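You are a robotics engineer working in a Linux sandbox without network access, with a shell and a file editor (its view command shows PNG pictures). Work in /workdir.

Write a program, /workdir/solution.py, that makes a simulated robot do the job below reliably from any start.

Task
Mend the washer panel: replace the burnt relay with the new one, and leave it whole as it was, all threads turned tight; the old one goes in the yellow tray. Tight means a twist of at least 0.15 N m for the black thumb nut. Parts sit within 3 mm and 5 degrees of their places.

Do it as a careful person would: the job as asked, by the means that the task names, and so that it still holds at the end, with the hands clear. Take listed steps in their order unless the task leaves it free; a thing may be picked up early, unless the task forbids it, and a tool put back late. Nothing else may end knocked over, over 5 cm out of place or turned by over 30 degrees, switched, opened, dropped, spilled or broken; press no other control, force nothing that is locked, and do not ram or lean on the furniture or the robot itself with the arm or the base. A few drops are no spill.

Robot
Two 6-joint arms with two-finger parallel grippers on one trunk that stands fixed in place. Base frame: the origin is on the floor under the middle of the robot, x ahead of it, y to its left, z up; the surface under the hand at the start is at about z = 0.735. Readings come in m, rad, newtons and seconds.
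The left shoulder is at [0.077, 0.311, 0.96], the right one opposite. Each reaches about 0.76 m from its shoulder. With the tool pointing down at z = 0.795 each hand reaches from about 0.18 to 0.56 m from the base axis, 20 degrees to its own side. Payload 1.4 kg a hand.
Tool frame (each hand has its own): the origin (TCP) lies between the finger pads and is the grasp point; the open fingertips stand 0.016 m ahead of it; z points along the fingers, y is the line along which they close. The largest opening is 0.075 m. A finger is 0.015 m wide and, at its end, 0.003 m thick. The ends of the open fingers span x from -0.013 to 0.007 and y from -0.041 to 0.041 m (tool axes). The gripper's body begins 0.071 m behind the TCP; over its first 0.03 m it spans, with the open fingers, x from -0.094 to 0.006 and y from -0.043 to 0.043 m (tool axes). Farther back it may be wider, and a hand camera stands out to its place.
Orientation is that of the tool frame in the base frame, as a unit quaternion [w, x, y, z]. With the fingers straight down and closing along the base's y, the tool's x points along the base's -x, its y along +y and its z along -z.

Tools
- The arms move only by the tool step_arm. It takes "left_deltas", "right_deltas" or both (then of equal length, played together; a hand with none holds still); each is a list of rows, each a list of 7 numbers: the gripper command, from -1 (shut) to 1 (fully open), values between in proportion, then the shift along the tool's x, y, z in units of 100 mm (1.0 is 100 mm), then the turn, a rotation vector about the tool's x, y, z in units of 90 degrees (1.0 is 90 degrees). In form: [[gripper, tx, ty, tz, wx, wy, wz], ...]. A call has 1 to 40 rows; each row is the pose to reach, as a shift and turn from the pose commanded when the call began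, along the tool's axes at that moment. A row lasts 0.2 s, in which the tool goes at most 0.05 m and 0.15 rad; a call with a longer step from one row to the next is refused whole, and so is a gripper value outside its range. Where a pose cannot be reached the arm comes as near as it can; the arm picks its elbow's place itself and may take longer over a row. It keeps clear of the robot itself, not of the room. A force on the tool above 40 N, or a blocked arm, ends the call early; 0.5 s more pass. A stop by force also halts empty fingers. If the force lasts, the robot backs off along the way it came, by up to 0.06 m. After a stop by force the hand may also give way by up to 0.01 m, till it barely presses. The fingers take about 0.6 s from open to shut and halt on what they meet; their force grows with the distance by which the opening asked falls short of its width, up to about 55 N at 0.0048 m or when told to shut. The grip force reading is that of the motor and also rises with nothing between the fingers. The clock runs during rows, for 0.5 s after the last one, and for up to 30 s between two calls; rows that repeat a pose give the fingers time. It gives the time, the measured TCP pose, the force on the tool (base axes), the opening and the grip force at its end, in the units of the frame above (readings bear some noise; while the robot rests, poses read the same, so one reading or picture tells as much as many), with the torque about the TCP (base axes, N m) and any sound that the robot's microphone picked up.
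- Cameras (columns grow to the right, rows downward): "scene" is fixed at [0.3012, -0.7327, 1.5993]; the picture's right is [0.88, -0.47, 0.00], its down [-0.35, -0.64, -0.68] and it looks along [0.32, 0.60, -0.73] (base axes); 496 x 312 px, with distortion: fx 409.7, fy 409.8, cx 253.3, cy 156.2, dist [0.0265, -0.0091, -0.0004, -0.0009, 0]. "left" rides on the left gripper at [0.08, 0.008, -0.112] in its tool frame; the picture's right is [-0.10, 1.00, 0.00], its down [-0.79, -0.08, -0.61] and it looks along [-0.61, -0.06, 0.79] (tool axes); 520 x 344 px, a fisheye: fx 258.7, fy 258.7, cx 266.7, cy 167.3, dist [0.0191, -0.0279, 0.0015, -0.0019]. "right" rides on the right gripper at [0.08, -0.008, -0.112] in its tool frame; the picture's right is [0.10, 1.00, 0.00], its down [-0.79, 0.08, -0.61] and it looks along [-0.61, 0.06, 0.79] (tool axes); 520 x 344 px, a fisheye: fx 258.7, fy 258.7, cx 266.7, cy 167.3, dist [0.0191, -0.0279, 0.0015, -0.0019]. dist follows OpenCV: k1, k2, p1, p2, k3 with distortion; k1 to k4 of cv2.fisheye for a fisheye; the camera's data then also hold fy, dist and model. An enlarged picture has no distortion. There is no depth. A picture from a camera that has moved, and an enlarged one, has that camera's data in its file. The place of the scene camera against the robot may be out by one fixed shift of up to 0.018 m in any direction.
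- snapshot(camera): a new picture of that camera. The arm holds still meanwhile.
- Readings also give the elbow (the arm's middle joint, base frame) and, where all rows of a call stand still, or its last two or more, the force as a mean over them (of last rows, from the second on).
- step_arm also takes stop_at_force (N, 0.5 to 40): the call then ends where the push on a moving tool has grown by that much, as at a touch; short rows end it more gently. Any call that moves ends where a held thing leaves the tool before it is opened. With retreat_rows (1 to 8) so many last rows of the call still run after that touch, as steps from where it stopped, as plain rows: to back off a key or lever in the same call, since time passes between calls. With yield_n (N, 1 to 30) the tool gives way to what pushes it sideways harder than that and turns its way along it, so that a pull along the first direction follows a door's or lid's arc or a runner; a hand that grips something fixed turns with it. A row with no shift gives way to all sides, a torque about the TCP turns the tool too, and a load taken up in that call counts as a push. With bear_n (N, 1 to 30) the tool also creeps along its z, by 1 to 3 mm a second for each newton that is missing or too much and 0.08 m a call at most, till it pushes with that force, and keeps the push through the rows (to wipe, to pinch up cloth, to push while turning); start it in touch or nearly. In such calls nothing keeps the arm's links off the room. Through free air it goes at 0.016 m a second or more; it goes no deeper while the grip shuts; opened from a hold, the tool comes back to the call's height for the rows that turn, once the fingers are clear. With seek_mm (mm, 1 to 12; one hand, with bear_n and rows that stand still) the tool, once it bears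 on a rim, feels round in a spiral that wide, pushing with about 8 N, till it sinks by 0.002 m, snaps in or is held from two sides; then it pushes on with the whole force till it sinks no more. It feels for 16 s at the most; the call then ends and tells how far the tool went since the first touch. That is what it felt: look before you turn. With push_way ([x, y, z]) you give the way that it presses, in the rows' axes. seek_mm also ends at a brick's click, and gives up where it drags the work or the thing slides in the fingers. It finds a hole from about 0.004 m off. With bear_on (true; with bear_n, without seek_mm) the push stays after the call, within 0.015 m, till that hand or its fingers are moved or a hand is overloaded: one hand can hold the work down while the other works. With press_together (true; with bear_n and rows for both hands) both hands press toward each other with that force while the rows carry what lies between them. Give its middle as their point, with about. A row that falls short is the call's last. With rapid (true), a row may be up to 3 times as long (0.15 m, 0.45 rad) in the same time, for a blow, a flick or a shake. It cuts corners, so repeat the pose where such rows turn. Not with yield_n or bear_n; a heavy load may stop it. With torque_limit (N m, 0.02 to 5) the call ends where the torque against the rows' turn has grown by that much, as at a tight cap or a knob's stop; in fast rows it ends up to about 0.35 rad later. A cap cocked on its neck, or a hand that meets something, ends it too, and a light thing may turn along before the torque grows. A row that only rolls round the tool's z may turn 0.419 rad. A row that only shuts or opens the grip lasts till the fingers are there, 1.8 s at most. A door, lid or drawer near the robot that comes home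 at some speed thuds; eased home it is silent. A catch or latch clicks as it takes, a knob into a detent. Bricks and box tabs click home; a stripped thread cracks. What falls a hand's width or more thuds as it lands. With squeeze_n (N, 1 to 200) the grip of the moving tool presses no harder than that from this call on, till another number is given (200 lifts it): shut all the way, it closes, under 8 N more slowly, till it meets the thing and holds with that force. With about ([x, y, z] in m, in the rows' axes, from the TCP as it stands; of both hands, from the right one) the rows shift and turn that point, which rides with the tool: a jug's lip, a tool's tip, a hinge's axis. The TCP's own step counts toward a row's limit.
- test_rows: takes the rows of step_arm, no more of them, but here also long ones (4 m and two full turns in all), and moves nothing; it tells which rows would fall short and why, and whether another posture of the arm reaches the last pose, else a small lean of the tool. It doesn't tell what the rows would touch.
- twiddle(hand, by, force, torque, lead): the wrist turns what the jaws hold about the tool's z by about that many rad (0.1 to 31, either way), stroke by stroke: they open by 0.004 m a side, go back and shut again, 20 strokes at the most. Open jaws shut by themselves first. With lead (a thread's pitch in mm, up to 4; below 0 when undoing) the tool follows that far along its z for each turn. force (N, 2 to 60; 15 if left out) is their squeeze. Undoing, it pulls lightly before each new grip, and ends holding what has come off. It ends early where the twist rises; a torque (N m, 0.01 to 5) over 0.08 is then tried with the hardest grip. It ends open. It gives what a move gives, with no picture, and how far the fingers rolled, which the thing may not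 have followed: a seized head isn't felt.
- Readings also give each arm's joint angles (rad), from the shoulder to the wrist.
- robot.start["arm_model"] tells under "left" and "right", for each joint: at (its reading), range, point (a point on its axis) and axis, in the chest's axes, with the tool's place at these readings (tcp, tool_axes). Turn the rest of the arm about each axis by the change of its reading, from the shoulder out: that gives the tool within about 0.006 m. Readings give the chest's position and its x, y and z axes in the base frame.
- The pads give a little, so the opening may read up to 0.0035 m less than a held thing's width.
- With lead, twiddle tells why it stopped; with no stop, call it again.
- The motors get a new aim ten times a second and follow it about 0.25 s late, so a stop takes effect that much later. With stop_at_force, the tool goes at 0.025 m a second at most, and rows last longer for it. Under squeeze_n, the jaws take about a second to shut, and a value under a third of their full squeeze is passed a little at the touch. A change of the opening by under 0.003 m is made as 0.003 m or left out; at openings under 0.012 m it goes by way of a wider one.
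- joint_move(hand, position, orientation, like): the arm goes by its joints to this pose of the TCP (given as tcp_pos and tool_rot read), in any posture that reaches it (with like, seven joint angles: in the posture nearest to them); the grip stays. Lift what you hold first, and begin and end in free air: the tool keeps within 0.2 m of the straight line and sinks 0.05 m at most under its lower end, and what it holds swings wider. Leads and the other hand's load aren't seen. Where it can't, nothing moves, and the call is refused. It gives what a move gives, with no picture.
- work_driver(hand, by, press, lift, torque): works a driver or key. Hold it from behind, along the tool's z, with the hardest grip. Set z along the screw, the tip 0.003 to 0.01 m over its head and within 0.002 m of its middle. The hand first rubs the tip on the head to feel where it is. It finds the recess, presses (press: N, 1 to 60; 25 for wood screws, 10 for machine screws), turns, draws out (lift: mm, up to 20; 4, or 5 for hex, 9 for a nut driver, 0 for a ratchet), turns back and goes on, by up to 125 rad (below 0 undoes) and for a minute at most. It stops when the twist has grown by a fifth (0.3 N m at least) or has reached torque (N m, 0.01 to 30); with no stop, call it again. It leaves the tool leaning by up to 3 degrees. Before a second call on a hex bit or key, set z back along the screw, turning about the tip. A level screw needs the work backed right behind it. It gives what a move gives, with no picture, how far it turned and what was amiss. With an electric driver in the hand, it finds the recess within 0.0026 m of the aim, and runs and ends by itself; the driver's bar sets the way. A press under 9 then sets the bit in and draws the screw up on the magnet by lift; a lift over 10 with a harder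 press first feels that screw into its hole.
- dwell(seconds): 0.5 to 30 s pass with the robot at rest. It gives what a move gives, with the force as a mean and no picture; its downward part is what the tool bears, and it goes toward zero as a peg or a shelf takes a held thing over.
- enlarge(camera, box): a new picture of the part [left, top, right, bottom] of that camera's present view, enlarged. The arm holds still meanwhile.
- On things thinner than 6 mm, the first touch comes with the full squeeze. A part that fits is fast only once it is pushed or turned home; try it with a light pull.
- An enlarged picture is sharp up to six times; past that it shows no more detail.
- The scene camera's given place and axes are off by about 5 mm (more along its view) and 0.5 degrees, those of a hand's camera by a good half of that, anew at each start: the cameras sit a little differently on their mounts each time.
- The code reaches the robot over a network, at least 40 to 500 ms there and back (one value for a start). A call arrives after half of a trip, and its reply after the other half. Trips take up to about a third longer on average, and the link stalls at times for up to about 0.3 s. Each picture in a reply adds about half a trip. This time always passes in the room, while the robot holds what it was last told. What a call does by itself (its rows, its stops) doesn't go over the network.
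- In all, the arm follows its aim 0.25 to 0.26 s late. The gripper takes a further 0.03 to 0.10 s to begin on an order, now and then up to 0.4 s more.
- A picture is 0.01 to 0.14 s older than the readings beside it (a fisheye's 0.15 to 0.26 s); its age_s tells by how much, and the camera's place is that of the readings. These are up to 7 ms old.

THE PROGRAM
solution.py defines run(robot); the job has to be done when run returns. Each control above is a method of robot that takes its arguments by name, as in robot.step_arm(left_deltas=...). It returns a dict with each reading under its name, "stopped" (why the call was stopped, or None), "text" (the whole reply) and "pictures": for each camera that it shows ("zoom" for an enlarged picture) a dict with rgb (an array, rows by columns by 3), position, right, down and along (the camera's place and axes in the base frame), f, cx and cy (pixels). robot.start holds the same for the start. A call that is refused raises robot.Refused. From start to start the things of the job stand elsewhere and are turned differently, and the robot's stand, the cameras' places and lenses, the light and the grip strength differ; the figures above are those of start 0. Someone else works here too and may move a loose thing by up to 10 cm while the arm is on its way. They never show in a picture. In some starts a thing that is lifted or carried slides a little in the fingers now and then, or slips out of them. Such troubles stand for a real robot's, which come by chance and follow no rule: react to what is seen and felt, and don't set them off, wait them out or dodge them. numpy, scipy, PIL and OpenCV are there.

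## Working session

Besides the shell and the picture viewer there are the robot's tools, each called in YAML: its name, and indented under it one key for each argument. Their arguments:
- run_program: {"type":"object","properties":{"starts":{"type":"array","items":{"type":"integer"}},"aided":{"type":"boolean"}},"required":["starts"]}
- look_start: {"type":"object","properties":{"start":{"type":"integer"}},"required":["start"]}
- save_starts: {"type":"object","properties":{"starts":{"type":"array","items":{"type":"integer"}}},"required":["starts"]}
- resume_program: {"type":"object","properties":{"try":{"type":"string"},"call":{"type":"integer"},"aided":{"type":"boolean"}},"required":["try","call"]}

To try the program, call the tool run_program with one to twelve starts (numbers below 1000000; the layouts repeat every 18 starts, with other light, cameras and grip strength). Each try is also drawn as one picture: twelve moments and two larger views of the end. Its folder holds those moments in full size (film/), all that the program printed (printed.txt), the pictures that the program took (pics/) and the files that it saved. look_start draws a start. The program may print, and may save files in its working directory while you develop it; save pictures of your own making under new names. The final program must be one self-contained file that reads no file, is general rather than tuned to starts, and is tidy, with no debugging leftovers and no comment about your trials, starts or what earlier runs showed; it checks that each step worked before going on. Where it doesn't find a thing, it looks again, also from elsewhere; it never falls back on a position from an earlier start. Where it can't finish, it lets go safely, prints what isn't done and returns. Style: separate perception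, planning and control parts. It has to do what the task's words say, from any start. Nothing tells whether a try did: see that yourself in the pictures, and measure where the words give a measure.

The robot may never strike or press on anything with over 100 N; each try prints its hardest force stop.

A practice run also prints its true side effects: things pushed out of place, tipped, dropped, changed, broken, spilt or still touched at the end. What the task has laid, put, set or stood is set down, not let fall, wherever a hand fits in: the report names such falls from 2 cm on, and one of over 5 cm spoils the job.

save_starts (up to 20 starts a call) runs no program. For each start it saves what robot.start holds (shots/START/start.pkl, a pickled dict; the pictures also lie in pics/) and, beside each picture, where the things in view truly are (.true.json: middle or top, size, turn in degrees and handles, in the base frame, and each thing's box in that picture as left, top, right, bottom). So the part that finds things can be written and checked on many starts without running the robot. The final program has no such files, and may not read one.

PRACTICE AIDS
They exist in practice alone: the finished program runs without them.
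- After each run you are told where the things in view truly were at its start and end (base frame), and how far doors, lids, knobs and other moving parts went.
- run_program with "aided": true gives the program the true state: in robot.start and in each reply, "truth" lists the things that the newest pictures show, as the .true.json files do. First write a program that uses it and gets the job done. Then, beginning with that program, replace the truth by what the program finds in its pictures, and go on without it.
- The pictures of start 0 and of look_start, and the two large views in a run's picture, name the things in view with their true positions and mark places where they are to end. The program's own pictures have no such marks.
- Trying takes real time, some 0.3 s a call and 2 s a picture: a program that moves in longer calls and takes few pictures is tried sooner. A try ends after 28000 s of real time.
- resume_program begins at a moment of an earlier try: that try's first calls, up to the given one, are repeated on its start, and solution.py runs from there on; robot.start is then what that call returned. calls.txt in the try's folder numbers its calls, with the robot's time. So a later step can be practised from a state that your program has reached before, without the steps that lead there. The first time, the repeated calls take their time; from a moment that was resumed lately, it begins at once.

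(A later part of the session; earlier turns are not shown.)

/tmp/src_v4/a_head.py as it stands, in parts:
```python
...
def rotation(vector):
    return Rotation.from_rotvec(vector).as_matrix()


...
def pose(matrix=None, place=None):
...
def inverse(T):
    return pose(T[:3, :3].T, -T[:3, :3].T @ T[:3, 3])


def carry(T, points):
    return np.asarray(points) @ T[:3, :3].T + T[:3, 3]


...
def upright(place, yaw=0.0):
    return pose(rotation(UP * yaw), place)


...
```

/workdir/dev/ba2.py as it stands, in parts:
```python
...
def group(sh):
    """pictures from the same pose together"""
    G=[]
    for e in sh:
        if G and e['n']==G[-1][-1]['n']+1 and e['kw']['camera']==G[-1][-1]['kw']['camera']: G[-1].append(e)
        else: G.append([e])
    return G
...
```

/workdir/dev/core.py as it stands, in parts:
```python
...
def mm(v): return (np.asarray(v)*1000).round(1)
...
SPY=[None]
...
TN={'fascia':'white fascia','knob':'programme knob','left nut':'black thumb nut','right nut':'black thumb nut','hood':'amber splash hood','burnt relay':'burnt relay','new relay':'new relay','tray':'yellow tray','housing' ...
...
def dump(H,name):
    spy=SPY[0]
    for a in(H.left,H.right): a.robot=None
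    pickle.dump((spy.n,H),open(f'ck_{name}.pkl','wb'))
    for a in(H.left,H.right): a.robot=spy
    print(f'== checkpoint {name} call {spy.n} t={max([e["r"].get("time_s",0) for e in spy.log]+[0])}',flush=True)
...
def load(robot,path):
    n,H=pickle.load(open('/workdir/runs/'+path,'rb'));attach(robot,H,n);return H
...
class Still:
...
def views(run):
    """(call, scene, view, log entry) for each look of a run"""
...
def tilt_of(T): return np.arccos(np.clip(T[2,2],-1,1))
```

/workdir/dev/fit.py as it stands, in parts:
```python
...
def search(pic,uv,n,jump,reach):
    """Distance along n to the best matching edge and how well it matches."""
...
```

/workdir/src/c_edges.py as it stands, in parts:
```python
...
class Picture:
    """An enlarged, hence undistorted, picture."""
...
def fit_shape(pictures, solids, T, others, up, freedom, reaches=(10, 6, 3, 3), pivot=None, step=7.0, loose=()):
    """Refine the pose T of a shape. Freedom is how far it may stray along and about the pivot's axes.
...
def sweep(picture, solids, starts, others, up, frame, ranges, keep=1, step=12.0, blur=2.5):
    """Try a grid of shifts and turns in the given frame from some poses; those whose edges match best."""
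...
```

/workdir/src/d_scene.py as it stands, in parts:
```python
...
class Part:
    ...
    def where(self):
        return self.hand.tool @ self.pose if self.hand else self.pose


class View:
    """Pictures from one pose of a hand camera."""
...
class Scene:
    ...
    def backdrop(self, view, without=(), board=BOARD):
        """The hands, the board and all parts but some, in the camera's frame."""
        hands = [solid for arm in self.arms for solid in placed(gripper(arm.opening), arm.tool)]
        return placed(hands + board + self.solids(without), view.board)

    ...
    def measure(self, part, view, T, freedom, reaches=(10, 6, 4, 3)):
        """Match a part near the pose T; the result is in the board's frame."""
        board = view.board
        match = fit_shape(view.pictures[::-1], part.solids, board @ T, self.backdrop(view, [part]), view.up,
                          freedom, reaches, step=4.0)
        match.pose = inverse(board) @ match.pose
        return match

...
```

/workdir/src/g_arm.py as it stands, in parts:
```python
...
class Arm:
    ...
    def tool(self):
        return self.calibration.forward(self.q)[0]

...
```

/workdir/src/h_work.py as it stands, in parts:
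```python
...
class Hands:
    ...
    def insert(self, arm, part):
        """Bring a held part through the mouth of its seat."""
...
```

```bash
cd /workdir; awk '/###### 9/,/###### 10/' runs/046_start244/dev.txt | cut -c1-200 | head -120
```

```text
###### 9 plug the new relay in
  [254] look l n=206 s=0.92 [-0.7 -0.9 -0.3 -6.6 -3.1  2.2] 
     spot new relay True (array([-51.6, 270.7,  10.6]), 135) true ([-50.0, 271.0, 8.0], 135.0, 0)
 [257] close new relay True o 0.015 [-51.6 270.7  10.6] ([-49.0, 270.0, 10.0], 135.0, 0)
 [262] let_go new relay  o 0.0309 [-127.8  298.7    0. ] ([-125.0, 298.0, -0.0], 25.0, 0)
  [265] look l n=104 s=0.95 [ 0.1  0.2  0.4 -1.1 -2.4  1.6] 
     spot new relay True (array([-126.7,  297.6,    1.1]), 25) true ([-125.0, 298.0, -0.0], 25.0, 0)
     trim True 1 [0.6 1.1 1.5] -> [-0.1  0.2  1.3] [-6.  0. -1.]
 [269] close new relay True o 0.02 [-126.7  297.5    1.1] ([-125.0, 297.0, 0.0], 25.0, 0)
  [273] look l n=982 s=0.98 [-0.5 -0.3  0.1 -0.6  3.  -0.8] 
     refit new relay n=135 s=0.89 [-0.8  0.2  0.2 -1.1 93.7 -0.9] at [-0.1 81.9 39.2]
  [277] look l n=778 s=0.94 [-0.6 -0.2  0.  -1.2  1.8  0.1] 
     refit new relay n=118 s=0.77 [-2.4 -0.2  1.6  0.2 -5.6  0.2] at [-3.5 81.8 23.9]
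     trim False 4 [ 5.1 -0.1  2.6] -> [ 0.1  0.  -0.2] [ 1.  1. -5.]
      [282] l F [-3.8  1.3  4.2] lag [-2. 31. -1. -3. -2. -1.] o 0.02 ([1.2, 81.5, 25.7], ([4.0, 80.0, 24.0], 0.0, 5))
      [283] l F [ 4.9 -2.   7.7] lag [ -1.  32.  23. -29.  -5.  -6.] o 0.02 ([2.6, 82.1, 25.1], ([5.0, 81.0, 24.0], -1.0, 6))
      [284] l F [-0.7 -0.2  8. ] lag [-1. 42. 27. -6. -3.  8.] o 0.02 ([2.1, 81.9, 24.7], ([5.0, 81.0, 24.0], -1.0, 6))
      [285] l F [-0.8  0.1  8. ] lag [-1. 42. 27. -6. -2.  5.] o 0.02 ([1.7, 81.7, 24.5], ([5.0, 81.0, 24.0], -1.0, 6))
      [286] l F [ 3.3 -1.5  8.1] lag [ 1. 42. 25. -5. -2.  6.] o 0.02 ([1.6, 82.1, 24.5], ([5.0, 81.0, 24.0], -1.0, 6))
      [287] l F [ 4.3 -1.7  8.5] lag [ 2. 42. 25. -5. -4.  5.] o 0.02 ([1.9, 82.3, 24.4], ([5.0, 81.0, 24.0], -1.0, 6))
      [288] l F [-5.3  1.4  7.6] lag [-2. 41. 26. -5. -2.  4.] o 0.02 ([1.9, 81.7, 24.4], ([5.0, 81.0, 24.0], -1.0, 6))
      [289] l F [ 3.7 -2.   7.9] lag [-1. 43. 24. -4. -2.  5.] o 0.02 ([1.7, 81.7, 24.6], ([5.0, 81.0, 24.0], -1.0, 6))
 [289] lower new relay False o 0.02 [ 1.7 81.7 24.6] ([5.0, 81.0, 24.0], -1.0, 6)
  [294] look l n=777 s=0.95 [-0.8 -0.9  0.1 -1.4  0.6 -1.2] 
     refit new relay n=118 s=0.89 [ 2.7  0.1 -1.9  0.9  7.7 -1. ] at [-0.4 82.  27.8]
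  [298] look l n=781 s=0.95 [ 0.   0.1 -0.1  0.5  0.8 -0.3] 
     refit new relay n=117 s=0.89 [ 0.5  0.  -0.3  0.4 -1.4 -0.4] at [ 2.8 82.3 25.3]
     trim False 4 [-1.  -0.6  1.2] -> [0.4 0.2 1.6] [ 2. -7. -2.]
     trim False 4 [0.4 0.2 1.6] -> [ 0.4 -0.9  1.8] [-2. -4. -4.]
     trim False 4 [ 0.4 -0.9  1.8] -> [0.3 0.  1.2] [-0. -3. -2.]
      [311] l F [-2.5  0.3  2.3] lag [-0. 27. -2. -1. -1. -1.] o 0.02 ([0.8, 82.0, 23.4], ([1.0, 81.0, 24.0], 0.0, 5))
      [312] l F [ 0.1 -0.4  5.9] lag [  2.  24.  29. -37.   1. -10.] o 0.02 ([1.0, 82.2, 22.1], ([1.0, 81.0, 22.0], 0.0, 5))
      [313] l F [ 2.8 -1.8  7.4] lag [  0.  25.  28. -36.  -2.   8.] o 0.02 ([1.0, 81.6, 22.2], ([1.0, 81.0, 22.0], 0.0, 5))
      [314] l F [-0.2  0.2  6.4] lag [-1. 35. 18. -2. -1. -4.] o 0.02 ([-1.7, 82.1, 19.2], ([-1.0, 82.0, 20.0], 0.0, 5))
 [314] lower new relay True o 0.02 [-1.7 82.1 19.2] ([-1.0, 82.0, 20.0], 0.0, 5)
  [317] look l n=862 s=0.95 [ 0.8  0.1  1.3 -0.2 -2.1  0.4] 
     refit new relay n=102 s=0.49 [ 0.4 -0.3 -0.3  1.1  0.4  2. ] at [-0.4 81.9 20.1]
 [329] push_home new relay False o 0.02 [ 1.  81.5 19.8] ([0.0, 82.0, 20.0], 0.0, 5)
!!! [329] Trouble: the new relay does not snap in in ['fit']
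== checkpoint t1 call 329 t=783.0
 [337] let_go new relay  o 0.036 [-129.4  299.6    0. ] ([-128.0, 300.0, -0.0], 0.0, 0)
  [340] look l n=107 s=0.91 [ 0.   0.5 -0.5 -0.9  0.5  2.9] 
     spot new relay True (array([-129.5,  299.7,    0.8]), 0) true ([-128.0, 300.0, -0.0], 0.0, 0)
     trim True 2 [2.8 1.1 2.2] -> [0.4 0.2 0.2] [ 1. -5.  1.]
 [345] close new relay True o 0.02 [-129.5  299.6    0.8] ([-128.0, 299.0, 0.0], 0.0, 0)
  [350] look l n=985 s=0.97 [-0.8 -0.4 -0.1  0.1  1.4 -1.3] 
     refit new relay n=107 s=0.86 [ 1.8 -0.1 -0.9  2.6  2.9 -1.6] at [-0.6 82.6 35.5]
  [354] look l n=1006 s=0.98 [-0.3 -0.2  0.  -0.1  0.7 -0.3] 
     refit new relay n=114 s=0.78 [ 0.3 -0.1 -0.2  0.5  0.7 -0.3] at [ 2.7 81.5 27.3]
     trim True 1 [-0.9  0.1 -0. ] -> [-0.  -0.3 -0.1] [-2. -2.  3.]
      [356] l F [-3.5  1.2  1.3] lag [-0. 27. -5.  0.  1. -1.] o 0.02 ([-0.1, 82.5, 22.8], ([-1.0, 82.0, 24.0], 0.0, 0))
      [357] l F [ 8.9 -2.7 -1.3] lag [  0. -22.  18. -19.   0.  12.] o 0.02 ([1.4, 81.5, 19.7], ([1.0, 82.0, 20.0], 0.0, 0))
 [357] lower new relay True o 0.02 [ 1.4 81.5 19.7] ([1.0, 82.0, 20.0], 0.0, 0)
  [360] look l n=929 s=0.95 [ 0.   0.1 -0.1 -0.1  0.4  0.3] 
     refit new relay n=22 s=0.16 [0. 0. 0. 0. 0. 0.] at [ 1.4 81.6 19.6]
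   [367] step_arm: None {'heard': 'snap'}
 [368] push_home new relay True o 0.02 [ 0.4 81.8 17.3] ([0.0, 82.0, 20.0], 0.0, 0)
 [371] let_go new relay  o 0.036 [ 0.4 82.  19. ] ([1.0, 82.0, 20.0], 0.0, 0)
  [374] look l n=1133 s=0.96 [-0.1  0.1  0.2 -0.2 -0.4  0.6] 
     offset new relay [ -0.2  -0.1   0.5   0.3 -19.6  -1.2] s=0.47 ([1.0, 82.0, 20.0], 0.0, 0)
== checkpoint 10 call 374 t=845.7
###### 10 put the hood back
```

```bash
cd /workdir; ls runs/*/log.pkl | wc -l; ls runs/*/log.pkl | sed 's/runs\///; s/_start.*//' | sort | uniq -c | tr '\n' ' '; echo; du -sh runs; df -h /workdir | tail -1; grep -H "refit" runs/*/dev.txt | python3 -c "
import sys,re
for l in sys.stdin:
    m=re.search(r'runs/(\S+)/dev.txt:\s+refit (.+?) n=(\d+) s=([\d.]+) \[(.+?)\]',l)
    v=[float(x) for x in m.group(5).split()]
    if (v[3]**2+v[4]**2)**.5>45 or (v[0]**2+v[2]**2)**.5>4: print(m.group(1),m.group(2),m.group(3),m.group(4),v)
"
```

```text
96
      1 005       1 006       1 007       1 008       1 009       1 010       1 011       1 014       1 015       1 016       1 017       1 018       1 019       1 020       1 021       1 022       1 023       1 024       1 025       1 026       1 027       1 028       1 029       1 030       1 031       1 032       4 033       1 034       1 035       1 036      12 037      12 038       4 039       2 041      12 042      12 044       9 046 
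12G	runs
/dev/vda        252G   15G   68G  18% /
038_start111 hood 385 0.85 [1.8, 0.1, 0.3, 7.1, -99.7, -8.6]
038_start115 fascia 233 0.88 [0.2, 3.4, -0.0, 57.4, -8.1, -3.1]
042_start202 hood 416 0.88 [1.5, -0.1, 0.5, -2.5, -94.9, 1.9]
042_start205 new relay 133 0.63 [-6.0, -0.5, 5.1, 0.1, -7.1, 1.5]
042_start205 new relay 175 0.73 [3.5, 0.4, -2.8, -3.6, -0.0, -0.7]
042_start205 new relay 145 0.65 [-3.6, -0.4, 2.9, -3.5, -1.9, 2.4]
042_start205 new relay 125 0.57 [-4.2, -0.5, 3.5, -4.5, -5.4, 2.6]
042_start205 new relay 140 0.85 [4.0, 0.4, -3.3, 2.8, 4.1, -2.4]
042_start205 new relay 125 0.57 [-4.8, -0.5, 4.0, -4.3, -4.3, 2.2]
044_start218 hood 393 0.92 [2.6, -0.1, -0.4, -0.0, -107.4, -2.8]
046_start244 new relay 135 0.89 [-0.8, 0.2, 0.2, -1.1, 93.7, -0.9]
046_start251 new relay 93 0.75 [6.0, -0.2, -5.4, -4.6, 349.9, 2.6]
```

```bash
cd /workdir; cat > /tmp/r2.py <<'E'
import sys;sys.path.insert(0,'/workdir/dev')
from core import *
import core
class S: n=0;log=[]
core.SPY[0]=S
def true_of(e,name,near):
    T=e['r'].get('truth') or []
    b=[t for t in T if t['name']=='panel kit board'];c=[t for t in T if t['name']==TN[name]]
    if not(b and c): return None
    B=inverse(upright([*b[0]['centre'][:2],0.735],(b[0]['yaw']+90)*DEG))
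    return min([(carry(B,t['centre']),t.get('tilt')) for t in c],key=lambda l:np.linalg.norm(l[0]-near))
out=[]
for run in sorted(os.path.basename(os.path.dirname(f)) for r in sys.argv[2:] for f in glob.glob(f'/workdir/runs/{r}_*/log.pkl')):
    V=views(run)
    for n,(sc,v,e) in V.items():
        for part in sc.parts:
            if part.hand is v.arm and part.name in('new relay','hood','left nut','right nut','knob') and len(v.pictures)==2:
                # the logged part pose is the one before the refit
                T0=part.where();c=UP*part.size[2]/2;tr_=true_of(e,part.name,carry(T0,c))
                if tr_ is None: continue
                out.append(dict(run=run,n=n,name=part.name,T0=T0,true=tr_,board=v.board,tool=part.hand.tool,pics=[(p.rgb.astype(np.uint8),p.f,p.centre) for p in v.pictures] if part.name in sys.argv[1].split(',') else None,scene=e['scene']))
    del V
    print(run,len(out),flush=True)
    pickle.dump([o for o in out if o['pics'] and o['run']==run],open(f'/tmp/held_{run}.pkl','wb'))
    for o in out: o['pics']=None
E
time python3 /tmp/r2.py 'new relay,hood,left nut,right nut,knob' 042 044 046 2>&1 | tail -3; du -shc /tmp/held_* | tail -1
```

```text
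046_start247 388
046_start250 407
046_start251 414
642M	total
real	0m11.189s
user	0m7.768s
sys	0m3.413s
```

```bash
cd /workdir; cat > /tmp/r3.py <<'E'
import sys;sys.path.insert(0,'/workdir/dev')
from core import *
import core
class S: n=0;log=[]
core.SPY[0]=S
def cases(name):
    for f in sorted(glob.glob('/tmp/held_*.pkl')):
        for o in pickle.load(open(f,'rb')):
            if o['name'] not in name: continue
            d=o['scene'];arms={k:Still(k,*v) for k,v in d['tools'].items()};sc=Scene(list(arms.values()))
            for p in sc.parts:
                p.pose,h,p.fitted=d['parts'][p.name];p.hand=arms.get(h)
                if 'rests' in d: p.lay(d['rests'][p.name][0]);p.fallen=d['rests'][p.name][1]
            part=[p for p in sc.parts if p.name==o['name']][0]
            pics=[Picture(dict(rgb=r,f=f_,cx=c[0],cy=c[1])) for r,f_,c in o['pics']]
            yield o,sc,part,View(part.hand,pics)
if __name__=='__main__':
  for o,sc,part,v in cases(sys.argv[1].split(',')):
    T0=part.where();c=UP*part.size[2]/2;t,tilt=o['true']
    m=sc.measure(part,v,T0,HELD)
    s=f"{o['run']} {o['n']} z={T0[2,3]*1e3:.0f} lean{np.arccos(-part.hand.tool[2,2])/DEG:.0f} tt={tilt} prior{mm(carry(T0,c)-t)[[0,2]]} t{tilt_of(T0)/DEG:.0f} | loc{mm(carry(m.pose,c)-t)[[0,2]]} t{tilt_of(m.pose)/DEG:.0f} {m.count} {m.share:.2f}"
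    if m.share<0.75:
        board,slides=v.board,np.arange(-9,9.1,1.5)*MM
        g=sweep(v.pictures[-1],part.solids,[board@T0],sc.backdrop(v,[part]),v.up,board@part.hand.tool,[slides,0,slides,0,np.arange(-20,21,2.5)*DEG,0],blur=4)[0]
        w=sc.measure(part,v,inverse(board)@g,HELD)
        s+=f" | swp{mm(carry(w.pose,c)-t)[[0,2]]} t{tilt_of(w.pose)/DEG:.0f} {w.count} {w.share:.2f}"+(' TAKEN' if w.share>m.share+.15 and w.share>.5 else '')
    print(s,flush=True)
E
time python3 /tmp/r3.py 'new relay' > /tmp/relay.txt; cat /tmp/relay.txt | sed 's/_start/./'
```

```text
042.202 276 z=37 lean15 tt=0 prior[-0.3  0.2] t0 | loc[-1.1  1.1] t0 107 0.67 | swp[-1.  1.] t0 109 0.69
042.202 280 z=28 lean15 tt=1 prior[-0.9  1.6] t0 | loc[ 1.4 -0.2] t0 135 0.79
042.202 286 z=21 lean15 tt=0 prior[ 1.3 -0.9] t0 | loc[ 0.6 -0.4] t0 76 0.92
042.205 290 z=37 lean15 tt=1 prior[ 0.5 -0.7] t0 | loc[0. 0.] t1 142 0.85
042.205 294 z=27 lean15 tt=0 prior[-0.1 -0.4] t0 | loc[ 0.3 -0.8] t0 149 0.94
042.205 300 z=22 lean14 tt=1 prior[ 0.7 -0.5] t1 | loc[-5.4  4.6] t0 150 0.73 | swp[-7.3  6.5] t8 133 0.63
042.205 315 z=35 lean15 tt=0 prior[-5.8  3.9] t0 | loc[-2.4  1.2] t0 130 0.70 | swp[-1.9  1.1] t15 175 0.73
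042.205 319 z=24 lean14 tt=1 prior[-2.5  1.8] t1 | loc[-5.1  4. ] t1 147 0.68 | swp[-11.4   9.3] t1 139 0.62
042.205 348 z=30 lean14 tt=1 prior[-3.7  4. ] t0 | loc[-3.   3.5] t1 121 0.57 | swp[-3.2  3.6] t1 121 0.57
042.205 352 z=29 lean15 tt=0 prior[-3.8  2.9] t0 | loc[-1.6  1.1] t0 126 0.70 | swp[ 0.9 -0.9] t2 190 0.84
042.205 379 z=33 lean14 tt=1 prior[-1.1  1.1] t0 | loc[-1.   0.9] t0 129 0.76
042.205 383 z=28 lean15 tt=0 prior[-1.5  1.2] t0 | loc[ 0.7 -0.6] t0 145 0.92
042.205 408 z=22 lean16 tt=1 prior[ 1.1 -0.5] t1 | loc[-2.5  2.4] t1 119 0.57 | swp[-10.7   9.1] t2 145 0.65
042.205 422 z=31 lean15 tt=1 prior[-2.3  2. ] t0 | loc[-0.4  0.5] t0 143 0.88
042.205 426 z=29 lean15 tt=1 prior[-0.8  1.1] t0 | loc[ 0.6 -0.1] t0 146 0.88
042.205 435 z=22 lean15 tt=0 prior[ 0.7 -0.3] t0 | loc[-3.6  3.2] t1 136 0.65 | swp[-9.7  8.2] t0 125 0.57
042.205 454 z=32 lean14 tt=1 prior[-3.5  3.1] t0 | loc[ 0.5 -0.2] t1 140 0.85
042.205 458 z=22 lean14 tt=1 prior[ 0.5 -0.2] t1 | loc[-4.3  3.8] t1 140 0.65 | swp[-10.9   9.6] t8 125 0.57
042.205 500 z=38 lean15 tt=0 prior[-1.1  0.1] t0 | loc[ 0.7 -1. ] t0 113 0.76
042.205 504 z=28 lean15 tt=0 prior[ 0.1 -0.5] t0 | loc[ 0.4 -0.8] t0 134 0.86
042.205 511 z=20 lean15 tt=0 prior[ 1.2 -1. ] t0 | loc[ 0.4 -0.2] t0 42 0.57 | swp[-9.5 -4.8] t21 97 0.50
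042.212 286 z=36 lean15 tt=1 prior[-2.6  1. ] t0 | loc[ 0.3 -0. ] t0 104 0.81
042.212 290 z=28 lean15 tt=1 prior[ 0.8 -0.1] t0 | loc[ 0.7 -0. ] t0 118 0.94
042.212 295 z=20 lean15 tt=1 prior[ 0.3 -0.7] t0 | loc[-0.3 -0.2] t0 61 0.91
044.217 301 z=36 lean15 tt=0 prior[-1.1  0.1] t0 | loc[ 0.7 -0.7] t0 105 0.87
044.217 305 z=26 lean15 tt=0 prior[ 0.6 -0.4] t0 | loc[ 0.7 -0.4] t0 113 0.91
044.217 319 z=20 lean16 tt=1 prior[ 1.  -0.8] t0 | loc[ 0.6 -0.5] t0 64 0.91
044.218 347 z=38 lean16 tt=0 prior[-1.4  1.6] t1 | loc[ 0.9 -0.2] t0 113 0.90
044.218 351 z=30 lean16 tt=1 prior[ 0.5 -0.5] t1 | loc[ 0.5 -0.4] t1 112 0.88
044.218 358 z=20 lean15 tt=0 prior[ 0.5 -0.8] t0 | loc[-0.7  0.4] t0 71 0.55 | swp[-6.2  3.1] t12 54 0.32
044.220 248 z=38 lean15 tt=1 prior[0.2 0.1] t0 | loc[-0.9  1. ] t0 113 0.57 | swp[ 1.6 -1.2] t2 118 0.79 TAKEN
044.220 252 z=29 lean13 tt=3 prior[ 0.6 -0.4] t0 | loc[ 0.5 -0.3] t0 137 0.87
044.220 258 z=20 lean12 tt=3 prior[ 1.1 -0.6] t0 | loc[0.2 0.3] t0 97 0.95
044.226 309 z=37 lean15 tt=0 prior[ 0.7 -0.5] t0 | loc[0.8 0. ] t0 120 0.94
044.226 313 z=29 lean15 tt=0 prior[ 0.9 -0.4] t0 | loc[ 1.1 -0.5] t0 109 0.90
044.226 324 z=20 lean15 tt=0 prior[ 1.3 -0.7] t0 | loc[-0.  -1.8] t0 38 0.49 | swp[-0.3 -2.9] t20 28 0.34
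044.230 241 z=35 lean15 tt=0 prior[ 0.2 -0.7] t0 | loc[ 0.8 -0.6] t0 126 0.82
044.230 245 z=27 lean15 tt=0 prior[ 1.2 -1. ] t0 | loc[ 1.3 -1.1] t0 133 0.85
044.230 253 z=20 lean15 tt=0 prior[ 1.3 -0.9] t0 | loc[ 0.8 -0.5] t0 65 0.90
046.234 269 z=37 lean15 tt=0 prior[ 0.9 -1.5] t0 | loc[ 1.1 -1.1] t0 111 0.65 | swp[ 1.4 -1.3] t1 150 0.68
046.234 273 z=29 lean15 tt=0 prior[0.5 0.1] t0 | loc[0.4 0.1] t0 115 0.91
046.234 279 z=20 lean15 tt=1 prior[ 0.3 -0.7] t0 | loc[-1.   0.3] t0 86 0.95
046.238 253 z=37 lean15 tt=1 prior[-0.4  0.5] t0 | loc[ 1.5 -0.5] t0 115 0.85
046.238 257 z=29 lean15 tt=0 prior[ 1.  -0.8] t0 | loc[ 1.1 -0.9] t0 115 0.76
046.238 266 z=19 lean15 tt=1 prior[ 0.9 -1. ] t0 | loc[-0.8  0.4] t0 68 0.55 | swp[-4.2  3.4] t12 71 0.41
046.240 263 z=35 lean15 tt=1 prior[ 0.9 -0.3] t0 | loc[ 0.3 -0.4] t0 127 0.74 | swp[-0.1 -0. ] t2 127 0.89
046.240 267 z=28 lean15 tt=0 prior[ 0.5 -0.1] t0 | loc[ 0.6 -0.3] t0 148 0.81
046.240 279 z=20 lean15 tt=1 prior[ 0.3 -0.7] t0 | loc[-1.2  0.4] t0 97 0.90
046.241 256 z=38 lean15 tt=0 prior[ 0.5 -1.5] t0 | loc[ 0.4 -0.4] t0 118 0.67 | swp[ 0.3 -0.3] t0 119 0.67
046.241 260 z=29 lean15 tt=0 prior[ 1. -1.] t0 | loc[ 1.1 -1. ] t0 114 0.86
046.241 265 z=20 lean15 tt=0 prior[ 1.2 -0.8] t0 | loc[-2.1 -2.7] t0 59 0.44 | swp[4.7 2. ] t17 10 0.08
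046.244 273 z=39 lean15 tt=0 prior[-0.3  0.5] t0 | loc[ 1.  -0.6] t0 122 0.72 | swp[-0.3  0.7] t5 135 0.89 TAKEN
046.244 277 z=22 lean19 tt=5 prior[-0.9  0.8] t1 | loc[-3.4  2.4] t1 118 0.77
046.244 294 z=30 lean20 tt=5 prior[-4.   2.1] t1 | loc[-1.2  0.3] t1 118 0.89
046.244 298 z=26 lean21 tt=6 prior[-0.7  0.1] t0 | loc[-0.2 -0.2] t0 117 0.89
046.244 317 z=20 lean20 tt=5 prior[ 0.2 -0.1] t0 | loc[ 0.7 -0.4] t0 77 0.66 | swp[-5.3  3.7] t5 102 0.49
046.244 350 z=36 lean15 tt=0 prior[-1.4 -0. ] t0 | loc[ 0.4 -1. ] t0 107 0.86
046.244 354 z=28 lean15 tt=0 prior[ 0.4 -0.9] t0 | loc[ 0.7 -1.2] t0 114 0.78
046.244 360 z=20 lean15 tt=0 prior[ 0.4 -0.9] t0 | loc[-3.1 -2.6] t0 58 0.44 | swp[0.6 7.3] t20 22 0.16
046.245 280 z=36 lean20 tt=1 prior[-1.4  0.8] t0 | loc[ 1.1 -0.7] t1 115 0.93
046.245 284 z=26 lean20 tt=1 prior[ 0.6 -0.2] t0 | loc[ 0.8 -0.5] t1 113 0.94
046.245 291 z=20 lean21 tt=0 prior[ 1.5 -0.7] t0 | loc[ 1.  -0.3] t0 67 0.92
046.247 248 z=35 lean15 tt=1 prior[-0.8 -1.1] t0 | loc[ 0.6 -0.7] t0 112 0.77
046.247 252 z=28 lean15 tt=0 prior[ 1.2 -0.1] t0 | loc[ 1.1 -0. ] t0 111 0.91
046.247 261 z=20 lean15 tt=0 prior[ 0.5 -0.7] t0 | loc[-0.1 -0.3] t0 59 0.92
046.250 241 z=36 lean15 tt=1 prior[ 0.6 -1. ] t1 | loc[-0.  -0.7] t1 161 0.82
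046.250 245 z=28 lean15 tt=0 prior[ 0.8 -0.8] t0 | loc[ 1.2 -1.1] t0 160 0.91
046.250 254 z=20 lean15 tt=0 prior[ 1.2 -0.8] t0 | loc[-0.6  0.6] t0 94 0.82
046.251 262 z=35 lean36 tt=0 prior[-0.5 -0.1] t0 | loc[-2.1  1.1] t1 83 0.48 | swp[ 8.4 -6. ] t20 93 0.75 TAKEN
046.251 266 z=25 lean56 tt=20 prior[ 8.4 -2.7] t0 | loc[10.5 -2.9] t0 91 0.77
046.251 278 z=22 lean56 tt=20 prior[10.8 -2.8] t1 | loc[10.8 -2.7] t1 54 0.67 | swp[-1.6 -4.5] t12 69 0.40
real	0m5.392s
user	0m4.927s
sys	0m0.499s
```

```bash
cd /workdir; python3 /tmp/r3.py 'hood' > /tmp/hood.txt; wc -l /tmp/hood.txt; grep -E 'swp|tt=[2-9]' /tmp/hood.txt | sed 's/_start/./' | head -50; python3 /tmp/r3.py 'left nut,right nut,knob' > /tmp/round.txt; wc -l /tmp/round.txt;  grep -E 'TAKEN|tt=([3-9]|[1-9][0-9])' /tmp/round.txt | sed 's/_start/./' | head -40
```

```text
126 /tmp/hood.txt
042.201 198 z=50 lean13 tt=2 prior[-0.4 -0.5] t2 | loc[ 0.6 -0.5] t1 442 1.00
042.205 186 z=52 lean14 tt=2 prior[-0.3  0.4] t2 | loc[ 0.8 -0.4] t1 423 0.96
044.216 176 z=50 lean14 tt=2 prior[-0.8 -0. ] t2 | loc[-0.  -0.7] t1 403 0.97
044.218 574 z=28 lean13 tt=2 prior[ 0.  -0.6] t1 | loc[-0.  -0.5] t2 426 0.99
044.218 625 z=33 lean15 tt=3 prior[ 0.1 -0.5] t0 | loc[-0.1 -0.2] t2 383 0.98
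044.218 717 z=35 lean10 tt=5 prior[ 1.6 -1.5] t2 | loc[ 1.4 -1.2] t2 388 0.92
044.218 754 z=21 lean10 tt=6 prior[ 1.4 -1.6] t1 | loc[ 0.6 -0.7] t1 369 0.95
044.218 767 z=26 lean9 tt=7 prior[ 0.6 -1.3] t1 | loc[ 1.3 -2.1] t1 400 0.92
044.218 771 z=24 lean9 tt=7 prior[ 1.2 -1.3] t1 | loc[ 1.2 -1.3] t0 394 0.91
044.218 798 z=32 lean9 tt=6 prior[ 1.5 -2.2] t0 | loc[ 1.5 -2. ] t1 406 0.94
046.240 325 z=28 lean14 tt=2 prior[ 0.7 -0.7] t0 | loc[ 0.8 -0.7] t1 466 0.99
046.241 173 z=50 lean14 tt=2 prior[-0.7  0.4] t2 | loc[ 0.3 -0.6] t1 424 0.95
046.245 208 z=49 lean18 tt=2 prior[-0.7 -1.5] t2 | loc[ 0.7 -0.9] t1 447 0.97
217 /tmp/round.txt
042.200 51 z=109 lean25 tt=10 prior[-0.1 -0.5] t10 | loc[0.9 0.1] t10 419 0.95
042.201 54 z=135 lean28 tt=9 prior[-1.5 -0.8] t9 | loc[-1.5 -1. ] t9 185 0.38 | swp[-0.8  1.1] t9 396 0.82 TAKEN
042.202 54 z=112 lean28 tt=7 prior[-1.1 -1.1] t8 | loc[-2.1  0.8] t12 238 0.48 | swp[0.5 0. ] t8 448 0.93 TAKEN
042.202 367 z=70 lean15 tt=180 prior[-2.4 -1.5] t0 | loc[-1.3 -3. ] t0 117 0.81
042.202 371 z=63 lean16 tt=179 prior[-1.6 -2.3] t0 | loc[-1.5 -2.3] t0 107 0.75 | swp[ 2.8 -5.5] t13 105 0.71
042.202 378 z=53 lean15 tt=180 prior[-1.6 -2.3] t0 | loc[-0.8 -2.9] t0 103 0.79
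042.204 52 z=122 lean26 tt=11 prior[-0.7  0. ] t11 | loc[-2.4  2.3] t15 230 0.49 | swp[1.  1.1] t11 415 0.94 TAKEN
042.205 52 z=104 lean26 tt=11 prior[-0.3  0.1] t11 | loc[0.6 0.9] t12 414 0.95
042.206 53 z=105 lean23 tt=8 prior[ 0.1 -0.4] t8 | loc[-1.4  1.8] t13 242 0.48 | swp[1.3 0.7] t9 443 0.92 TAKEN
042.207 54 z=110 lean24 tt=8 prior[-0.3 -0.2] t8 | loc[-1.3  1.3] t13 249 0.49 | swp[0.7 0.6] t8 463 0.94 TAKEN
042.208 58 z=155 lean42 tt=12 prior[-0.6 -0.5] t12 | loc[-0.7 -0.8] t11 152 0.34 | swp[0.7 1.2] t12 405 0.93 TAKEN
042.210 53 z=110 lean23 tt=8 prior[-0.  -0.2] t8 | loc[0.7 0.7] t8 436 0.95
042.211 50 z=104 lean25 tt=10 prior[-1.4 -1. ] t10 | loc[-0.7  0.2] t10 452 0.95
042.212 53 z=115 lean20 tt=6 prior[-0.9 -1.1] t6 | loc[-2.4  1.3] t10 262 0.53 | swp[ 0.5 -0.2] t6 449 0.91 TAKEN
042.214 47 z=102 lean24 tt=9 prior[-1.1 -1.2] t9 | loc[-2.   0.8] t14 248 0.51 | swp[-0.2  0.3] t9 432 0.92 TAKEN
044.216 54 z=140 lean23 tt=9 prior[-0.4 -0. ] t9 | loc[-0.4  1.3] t9 395 0.84
044.217 58 z=132 lean32 tt=7 prior[-0.7  0.3] t7 | loc[-0.8  1. ] t8 395 0.85
044.218 52 z=104 lean25 tt=9 prior[-0.2 -0.6] t10 | loc[0.3 0.4] t10 415 0.96
044.220 54 z=113 lean28 tt=7 prior[-0.6 -0.4] t8 | loc[-0.1  0.5] t7 400 0.85
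044.221 62 z=131 lean22 tt=7 prior[-2.4 -2. ] t6 | loc[-5.5  1.2] t6 145 0.31 | swp[ 0.6 -0.3] t8 414 0.95 TAKEN
044.222 49 z=100 lean24 tt=10 prior[-0.7 -1.5] t10 | loc[-0.4 -1.4] t11 152 0.32 | swp[0.5 0.3] t10 429 0.91 TAKEN
044.224 55 z=114 lean21 tt=7 prior[-0.8  0.1] t7 | loc[-0.5  0.7] t7 468 0.94
044.225 54 z=118 lean24 tt=9 prior[-0.5 -0.2] t9 | loc[-1.5  1.5] t13 268 0.53 | swp[0.6 0.8] t9 463 0.94 TAKEN
044.226 55 z=139 lean33 tt=8 prior[-1.2 -1.6] t8 | loc[-1.4 -1.4] t8 155 0.32 | swp[0.6 0.3] t9 446 0.94 TAKEN
044.227 107 z=106 lean29 tt=9 prior[-1.7 -0.1] t10 | loc[-0.9  0.6] t9 431 0.87
044.230 53 z=93 lean24 tt=8 prior[-0.1 -1. ] t8 | loc[-0.6  0.6] t13 318 0.56 | swp[0.8 0.3] t8 524 0.96 TAKEN
044.233 69 z=101 lean25 tt=9 prior[-0.7 -1.2] t10 | loc[-0.9 -1.1] t10 142 0.28 | swp[0.6 0.3] t10 456 0.90 TAKEN
046.234 54 z=101 lean24 tt=9 prior[-0.9 -1.6] t9 | loc[-0.8 -1.3] t10 141 0.28 | swp[0.4 0.3] t10 455 0.93 TAKEN
046.238 62 z=119 lean24 tt=4 prior[-1.6 -0.7] t4 | loc[-2.3  1.3] t8 261 0.51 | swp[-0.6  0.8] t5 412 0.82 TAKEN
046.240 49 z=90 lean23 tt=8 prior[-1.6 -1.3] t8 | loc[-4.1  1.5] t12 240 0.49 | swp[ 0.3 -0.3] t9 430 0.94 TAKEN
046.241 51 z=96 lean24 tt=9 prior[-1.  -0.5] t9 | loc[-0.5  0.2] t9 449 0.91
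046.241 417 z=70 lean15 tt=9 prior[1.7 0.2] t0 | loc[ 2.7 -1.8] t1 119 0.84
046.241 421 z=60 lean16 tt=8 prior[ 2.6 -1.6] t0 | loc[ 2.4 -1.4] t1 119 0.84
046.241 432 z=50 lean17 tt=4 prior[ 2.2 -1.7] t1 | loc[ 0.9 -0.3] t1 125 0.93
046.244 55 z=112 lean37 tt=7 prior[-0.6 -0.5] t7 | loc[-1.5  0.4] t11 213 0.46 | swp[1.1 0.3] t7 380 0.92 TAKEN
046.245 85 z=113 lean27 tt=7 prior[-1.5 -1.1] t8 | loc[-2.8  0.7] t12 230 0.47 | swp[ 0.  -0.2] t8 437 0.93 TAKEN
046.245 412 z=68 lean14 tt=5 prior[-0.5  1.1] t0 | loc[0.3 0.2] t2 136 1.00
046.247 52 z=113 lean25 tt=9 prior[-0.9 -1.2] t9 | loc[-0.9 -0.7] t10 154 0.29 | swp[0.4 0.7] t9 465 0.93 TAKEN
046.250 55 z=118 lean21 tt=7 prior[-1.5 -1.5] t7 | loc[-1.4 -1.2] t7 134 0.27 | swp[0.  0.3] t7 441 0.91 TAKEN
046.251 74 z=106 lean25 tt=10 prior[-0.7 -0.3] t10 | loc[-1.8  1.2] t14 250 0.51 | swp[0.8 0.3] t10 434 0.93 TAKEN
```

```bash
cd /workdir; cat > /tmp/r4.py <<'E'
import sys;sys.path.insert(0,'/tmp')
from r3 import *
def meas(sc,part,v,T,fr,ray):
    board=v.board
    sight=carry(inverse(board@T),np.zeros(3))-UP*part.size[2]/2
    piv=pose(rotation([0,np.arctan2(sight[0],sight[2]),0]),UP*part.size[2]/2) if ray else None
    m=fit_shape(v.pictures[::-1],part.solids,board@T,sc.backdrop(v,[part]),v.up,fr,(10,6,4,3),piv,step=4.0)
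    m.pose=inverse(board)@m.pose;return m
opts={'now':(HELD,0),**{f'ray{r}':([3*MM,.5*MM,r*MM,.01,.02,.01],1) for r in(1,.5,.3,.2,.1)},'ray.3t':([3*MM,.5*MM,.3*MM,.01,.05,.01],1)}
for names in ('new relay','hood','left nut,right nut','knob'):
    E={k:[] for k in ['prior',*opts]};Z=[]
    for o,sc,part,v in cases(names.split(',')):
        T0=part.where();c=UP*part.size[2]/2;t,tilt=o['true']
        if tilt>15 or T0[2,3]>0.08 or np.linalg.norm(carry(T0,c)-t)>2.7*MM and names=='new relay': continue
        E['prior'].append(carry(T0,c)-t);Z.append(T0[2,3]<part.mouth-MM)
        for k,(fr,ray) in opts.items():
            m=meas(sc,part,v,T0,fr,ray);T=m.pose if m.share>.5 and m.count>15 else T0
            E[k].append(carry(T,c)-t)
    Z=np.array(Z);print(names,len(Z),Z.sum())
    for k,e in E.items():
        e=np.array(e)*1e3
        print(f'  {k:7}',*[f'{lab} mean {e[s].mean(0).round(2)} sd {e[s].std(0).round(2)} max {np.abs(e[s]).max(0).round(1)}' for lab,s in(('above',~Z),('| in',Z))])
E
time python3 /tmp/r4.py
```

```text
new relay 61 22
  prior   above mean [ 0.03  0.05 -0.15] sd [0.83 0.38 0.76] max [1.5 0.8 1.6] | in mean [ 0.76 -0.19 -0.6 ] sd [0.54 0.4  0.39] max [1.5 1.  1. ]
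  now     above mean [ 0.56 -0.02 -0.41] sd [0.61 0.42 0.54] max [1.5 1.  1.2] | in mean [-0.75 -0.24  0.63] sd [1.86 0.52 1.55] max [5.4 1.2 4.6]
  ray1    above mean [ 0.36  0.01 -0.24] sd [0.62 0.42 0.59] max [1.2 1.  1.3] | in mean [ 0.31 -0.14 -0.71] sd [1.25 0.43 1.23] max [3.9 1.  5.4]
  ray0.5  above mean [ 0.13  0.01 -0.06] sd [0.79 0.4  0.72] max [1.4 0.9 1.6] | in mean [ 0.47 -0.13 -0.83] sd [1.11 0.43 1.12] max [3.9 1.  5.5]
  ray0.3  above mean [ 0.12  0.01 -0.06] sd [0.8  0.4  0.72] max [1.4 0.9 1.6] | in mean [ 0.69 -0.13 -0.64] sd [0.57 0.42 0.47] max [1.5 1.  2. ]
  ray0.2  above mean [ 0.12  0.01 -0.06] sd [0.81 0.4  0.72] max [1.5 0.9 1.6] | in mean [ 0.7  -0.14 -0.65] sd [0.57 0.43 0.46] max [1.5 1.  2. ]
  ray0.1  above mean [ 0.12  0.01 -0.06] sd [0.81 0.4  0.72] max [1.5 0.9 1.6] | in mean [ 0.7  -0.13 -0.66] sd [0.56 0.4  0.46] max [1.5 0.9 2. ]
  ray.3t  above mean [ 0.16  0.04 -0.04] sd [0.74 0.41 0.73] max [1.3 0.9 1.6] | in mean [ 0.7  -0.13 -0.64] sd [0.56 0.42 0.46] max [1.5 1.  2. ]
hood 90 16
  prior   above mean [ 0.44  0.05 -0.67] sd [0.72 0.38 0.55] max [1.8 0.9 2.2] | in mean [ 0.66 -0.02 -0.83] sd [0.37 0.29 0.46] max [1.4 0.5 1.6]
  now     above mean [ 0.77  0.01 -0.79] sd [0.5  0.39 0.36] max [1.8 1.1 2.1] | in mean [ 0.21  0.02 -0.37] sd [0.46 0.34 0.43] max [1.1 0.6 0.8]
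  ray1    above mean [ 0.76  0.01 -0.78] sd [0.5  0.39 0.36] max [1.8 1.1 2. ] | in mean [ 0.27  0.01 -0.42] sd [0.45 0.33 0.43] max [1.  0.6 0.9]
  ray0.5  above mean [ 0.7   0.01 -0.74] sd [0.51 0.39 0.37] max [1.8 1.1 2. ] | in mean [ 0.43 -0.   -0.54] sd [0.37 0.3  0.43] max [1.1 0.5 1.2]
  ray0.3  above mean [ 0.55  0.04 -0.62] sd [0.6  0.4  0.43] max [1.8 1.1 2. ] | in mean [ 0.58 -0.01 -0.65] sd [0.37 0.28 0.43] max [1.3 0.4 1.4]
  ray0.2  above mean [ 0.51  0.05 -0.59] sd [0.64 0.4  0.46] max [1.8 1.1 2. ] | in mean [ 0.64 -0.02 -0.71] sd [0.38 0.28 0.44] max [1.4 0.4 1.5]
  ray0.1  above mean [ 0.51  0.05 -0.59] sd [0.67 0.4  0.48] max [1.8 1.1 2. ] | in mean [ 0.7  -0.02 -0.75] sd [0.38 0.28 0.45] max [1.5 0.4 1.5]
  ray.3t  above mean [ 0.56  0.04 -0.62] sd [0.6  0.4  0.43] max [1.8 1.1 2. ] | in mean [ 0.58 -0.01 -0.65] sd [0.37 0.28 0.42] max [1.3 0.4 1.4]
left nut,right nut 143 26
  prior   above mean [-0.01  0.16  0.39] sd [0.74 0.42 0.96] max [2.6 1.1 3.2] | in mean [-0.37  0.27  1.29] sd [0.7  0.35 0.67] max [2.2 1.  2. ]
  now     above mean [-0.37  0.19  1.4 ] sd [0.62 0.47 0.6 ] max [2.7 1.4 2.4] | in mean [-0.67  0.29  1.6 ] sd [0.6  0.35 0.51] max [2.  1.  2.3]
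  ray1    above mean [-0.18  0.18  1.22] sd [0.6  0.42 0.6 ] max [2.6 1.2 2.4] | in mean [-0.52  0.28  1.46] sd [0.64 0.35 0.6 ] max [1.7 1.  2.2]
  ray0.5  above mean [0.09 0.16 0.95] sd [0.68 0.39 0.68] max [2.6 1.1 2.8] | in mean [-0.42  0.28  1.37] sd [0.69 0.34 0.64] max [2.2 1.  2.1]
  ray0.3  above mean [0.23 0.16 0.81] sd [0.74 0.4  0.74] max [2.6 1.2 2.9] | in mean [-0.38  0.28  1.34] sd [0.7  0.35 0.65] max [2.3 1.  2. ]
  ray0.2  above mean [0.29 0.15 0.76] sd [0.77 0.41 0.76] max [2.6 1.2 2.9] | in mean [-0.37  0.28  1.32] sd [0.71 0.35 0.65] max [2.3 1.  2. ]
  ray0.1  above mean [0.32 0.15 0.73] sd [0.79 0.41 0.78] max [2.6 1.2 2.9] | in mean [-0.36  0.28  1.32] sd [0.71 0.35 0.65] max [2.3 1.  2. ]
  ray.3t  above mean [0.26 0.16 0.76] sd [0.75 0.41 0.76] max [2.6 1.2 2.9] | in mean [-0.38  0.29  1.3 ] sd [0.7  0.35 0.64] max [2.3 1.  2. ]
knob 38 12
  prior   above mean [-0.14  0.1   0.24] sd [0.52 0.27 0.45] max [1.2 0.6 0.9] | in mean [0.23 0.51 0.12] sd [0.43 0.26 0.21] max [0.8 1.  0.4]
  now     above mean [0.17 0.25 0.13] sd [0.48 0.32 0.36] max [1.1 0.9 0.6] | in mean [0.26 0.54 0.13] sd [0.55 0.35 0.22] max [1.3 1.3 0.5]
  ray1    above mean [0.1  0.22 0.18] sd [0.46 0.3  0.35] max [1.  0.8 0.6] | in mean [0.25 0.54 0.13] sd [0.54 0.34 0.21] max [1.3 1.3 0.5]
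  ray0.5  above mean [-0.01  0.15  0.26] sd [0.45 0.29 0.36] max [0.9 0.7 0.7] | in mean [0.23 0.53 0.14] sd [0.52 0.32 0.2 ] max [1.2 1.2 0.4]
  ray0.3  above mean [-0.06  0.13  0.3 ] sd [0.45 0.28 0.38] max [0.7 0.6 0.8] | in mean [0.22 0.52 0.14] sd [0.47 0.29 0.19] max [1.  1.1 0.4]
  ray0.2  above mean [-0.07  0.13  0.31] sd [0.45 0.27 0.39] max [0.7 0.5 0.9] | in mean [0.22 0.52 0.13] sd [0.45 0.28 0.19] max [0.9 1.1 0.4]
  ray0.1  above mean [-0.07  0.12  0.31] sd [0.45 0.27 0.4 ] max [0.7 0.5 0.9] | in mean [0.23 0.52 0.12] sd [0.44 0.27 0.2 ] max [0.9 1.  0.4]
  ray.3t  above mean [-0.05  0.13  0.3 ] sd [0.45 0.28 0.38] max [0.7 0.6 0.8] | in mean [0.22 0.52 0.14] sd [0.47 0.29 0.19] max [1.  1.1 0.4]
real	2m6.602s
user	2m6.082s
sys	0m0.640s
```

```bash
cd /workdir; sed -i 's/^opts=.*/opts={"now":(HELD,0),"z.2":([.2*MM,.5*MM,2*MM,.01,.02,.01],0),"z.1":([.1*MM,.5*MM,2*MM,.01,.02,.01],0),"z.3":([.3*MM,.5*MM,2*MM,.01,.02,.01],0)}/' /tmp/r4.py; sed -i "s/^        E\['prior'\]/        if T0[2,3]>part.mouth+3*MM and len(Z)>3: continue\n        E['prior']/" /tmp/r4.py; time python3 /tmp/r4.py | sed 's/above.*| in/in/'
```

```text
new relay 29 22
  prior   in mean [ 0.76 -0.19 -0.6 ] sd [0.54 0.4  0.39] max [1.5 1.  1. ]
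  now     in mean [-0.75 -0.24  0.63] sd [1.86 0.52 1.55] max [5.4 1.2 4.6]
  z.2     in mean [ 0.7  -0.14 -0.55] sd [0.66 0.43 0.43] max [1.7 1.  1.1]
  z.1     in mean [ 0.71 -0.12 -0.56] sd [0.66 0.42 0.43] max [1.7 1.  1.1]
  z.3     in mean [ 0.69 -0.12 -0.54] sd [0.68 0.42 0.44] max [1.9 1.  1.2]
hood 26 16
  prior   in mean [ 0.66 -0.02 -0.83] sd [0.37 0.29 0.46] max [1.4 0.5 1.6]
  now     in mean [ 0.21  0.02 -0.37] sd [0.46 0.34 0.43] max [1.1 0.6 0.8]
  z.2     in mean [ 0.54 -0.01 -0.63] sd [0.38 0.29 0.45] max [1.4 0.4 1.4]
  z.1     in mean [ 0.61 -0.01 -0.68] sd [0.39 0.28 0.46] max [1.5 0.4 1.5]
  z.3     in mean [ 0.47 -0.   -0.57] sd [0.37 0.3  0.44] max [1.2 0.5 1.3]
left nut,right nut 33 26
  prior   in mean [-0.37  0.27  1.29] sd [0.7  0.35 0.67] max [2.2 1.  2. ]
  now     in mean [-0.67  0.29  1.6 ] sd [0.6  0.35 0.51] max [2.  1.  2.3]
  z.2     in mean [-0.46  0.28  1.41] sd [0.7  0.34 0.65] max [2.2 1.  2.1]
  z.1     in mean [-0.45  0.28  1.4 ] sd [0.71 0.34 0.65] max [2.2 1.  2.1]
  z.3     in mean [-0.47  0.28  1.42] sd [0.7  0.34 0.65] max [2.1 1.  2.1]
knob 15 12
  prior   in mean [0.23 0.51 0.12] sd [0.43 0.26 0.21] max [0.8 1.  0.4]
  now     in mean [0.26 0.54 0.13] sd [0.55 0.35 0.22] max [1.3 1.3 0.5]
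  z.2     in mean [0.2  0.51 0.15] sd [0.45 0.27 0.19] max [0.9 1.  0.4]
  z.1     in mean [0.21 0.51 0.14] sd [0.43 0.27 0.19] max [0.8 1.  0.4]
  z.3     in mean [0.2  0.51 0.16] sd [0.47 0.29 0.18] max [1.  1.1 0.4]
real	0m22.448s
user	0m21.976s
sys	0m0.660s
```

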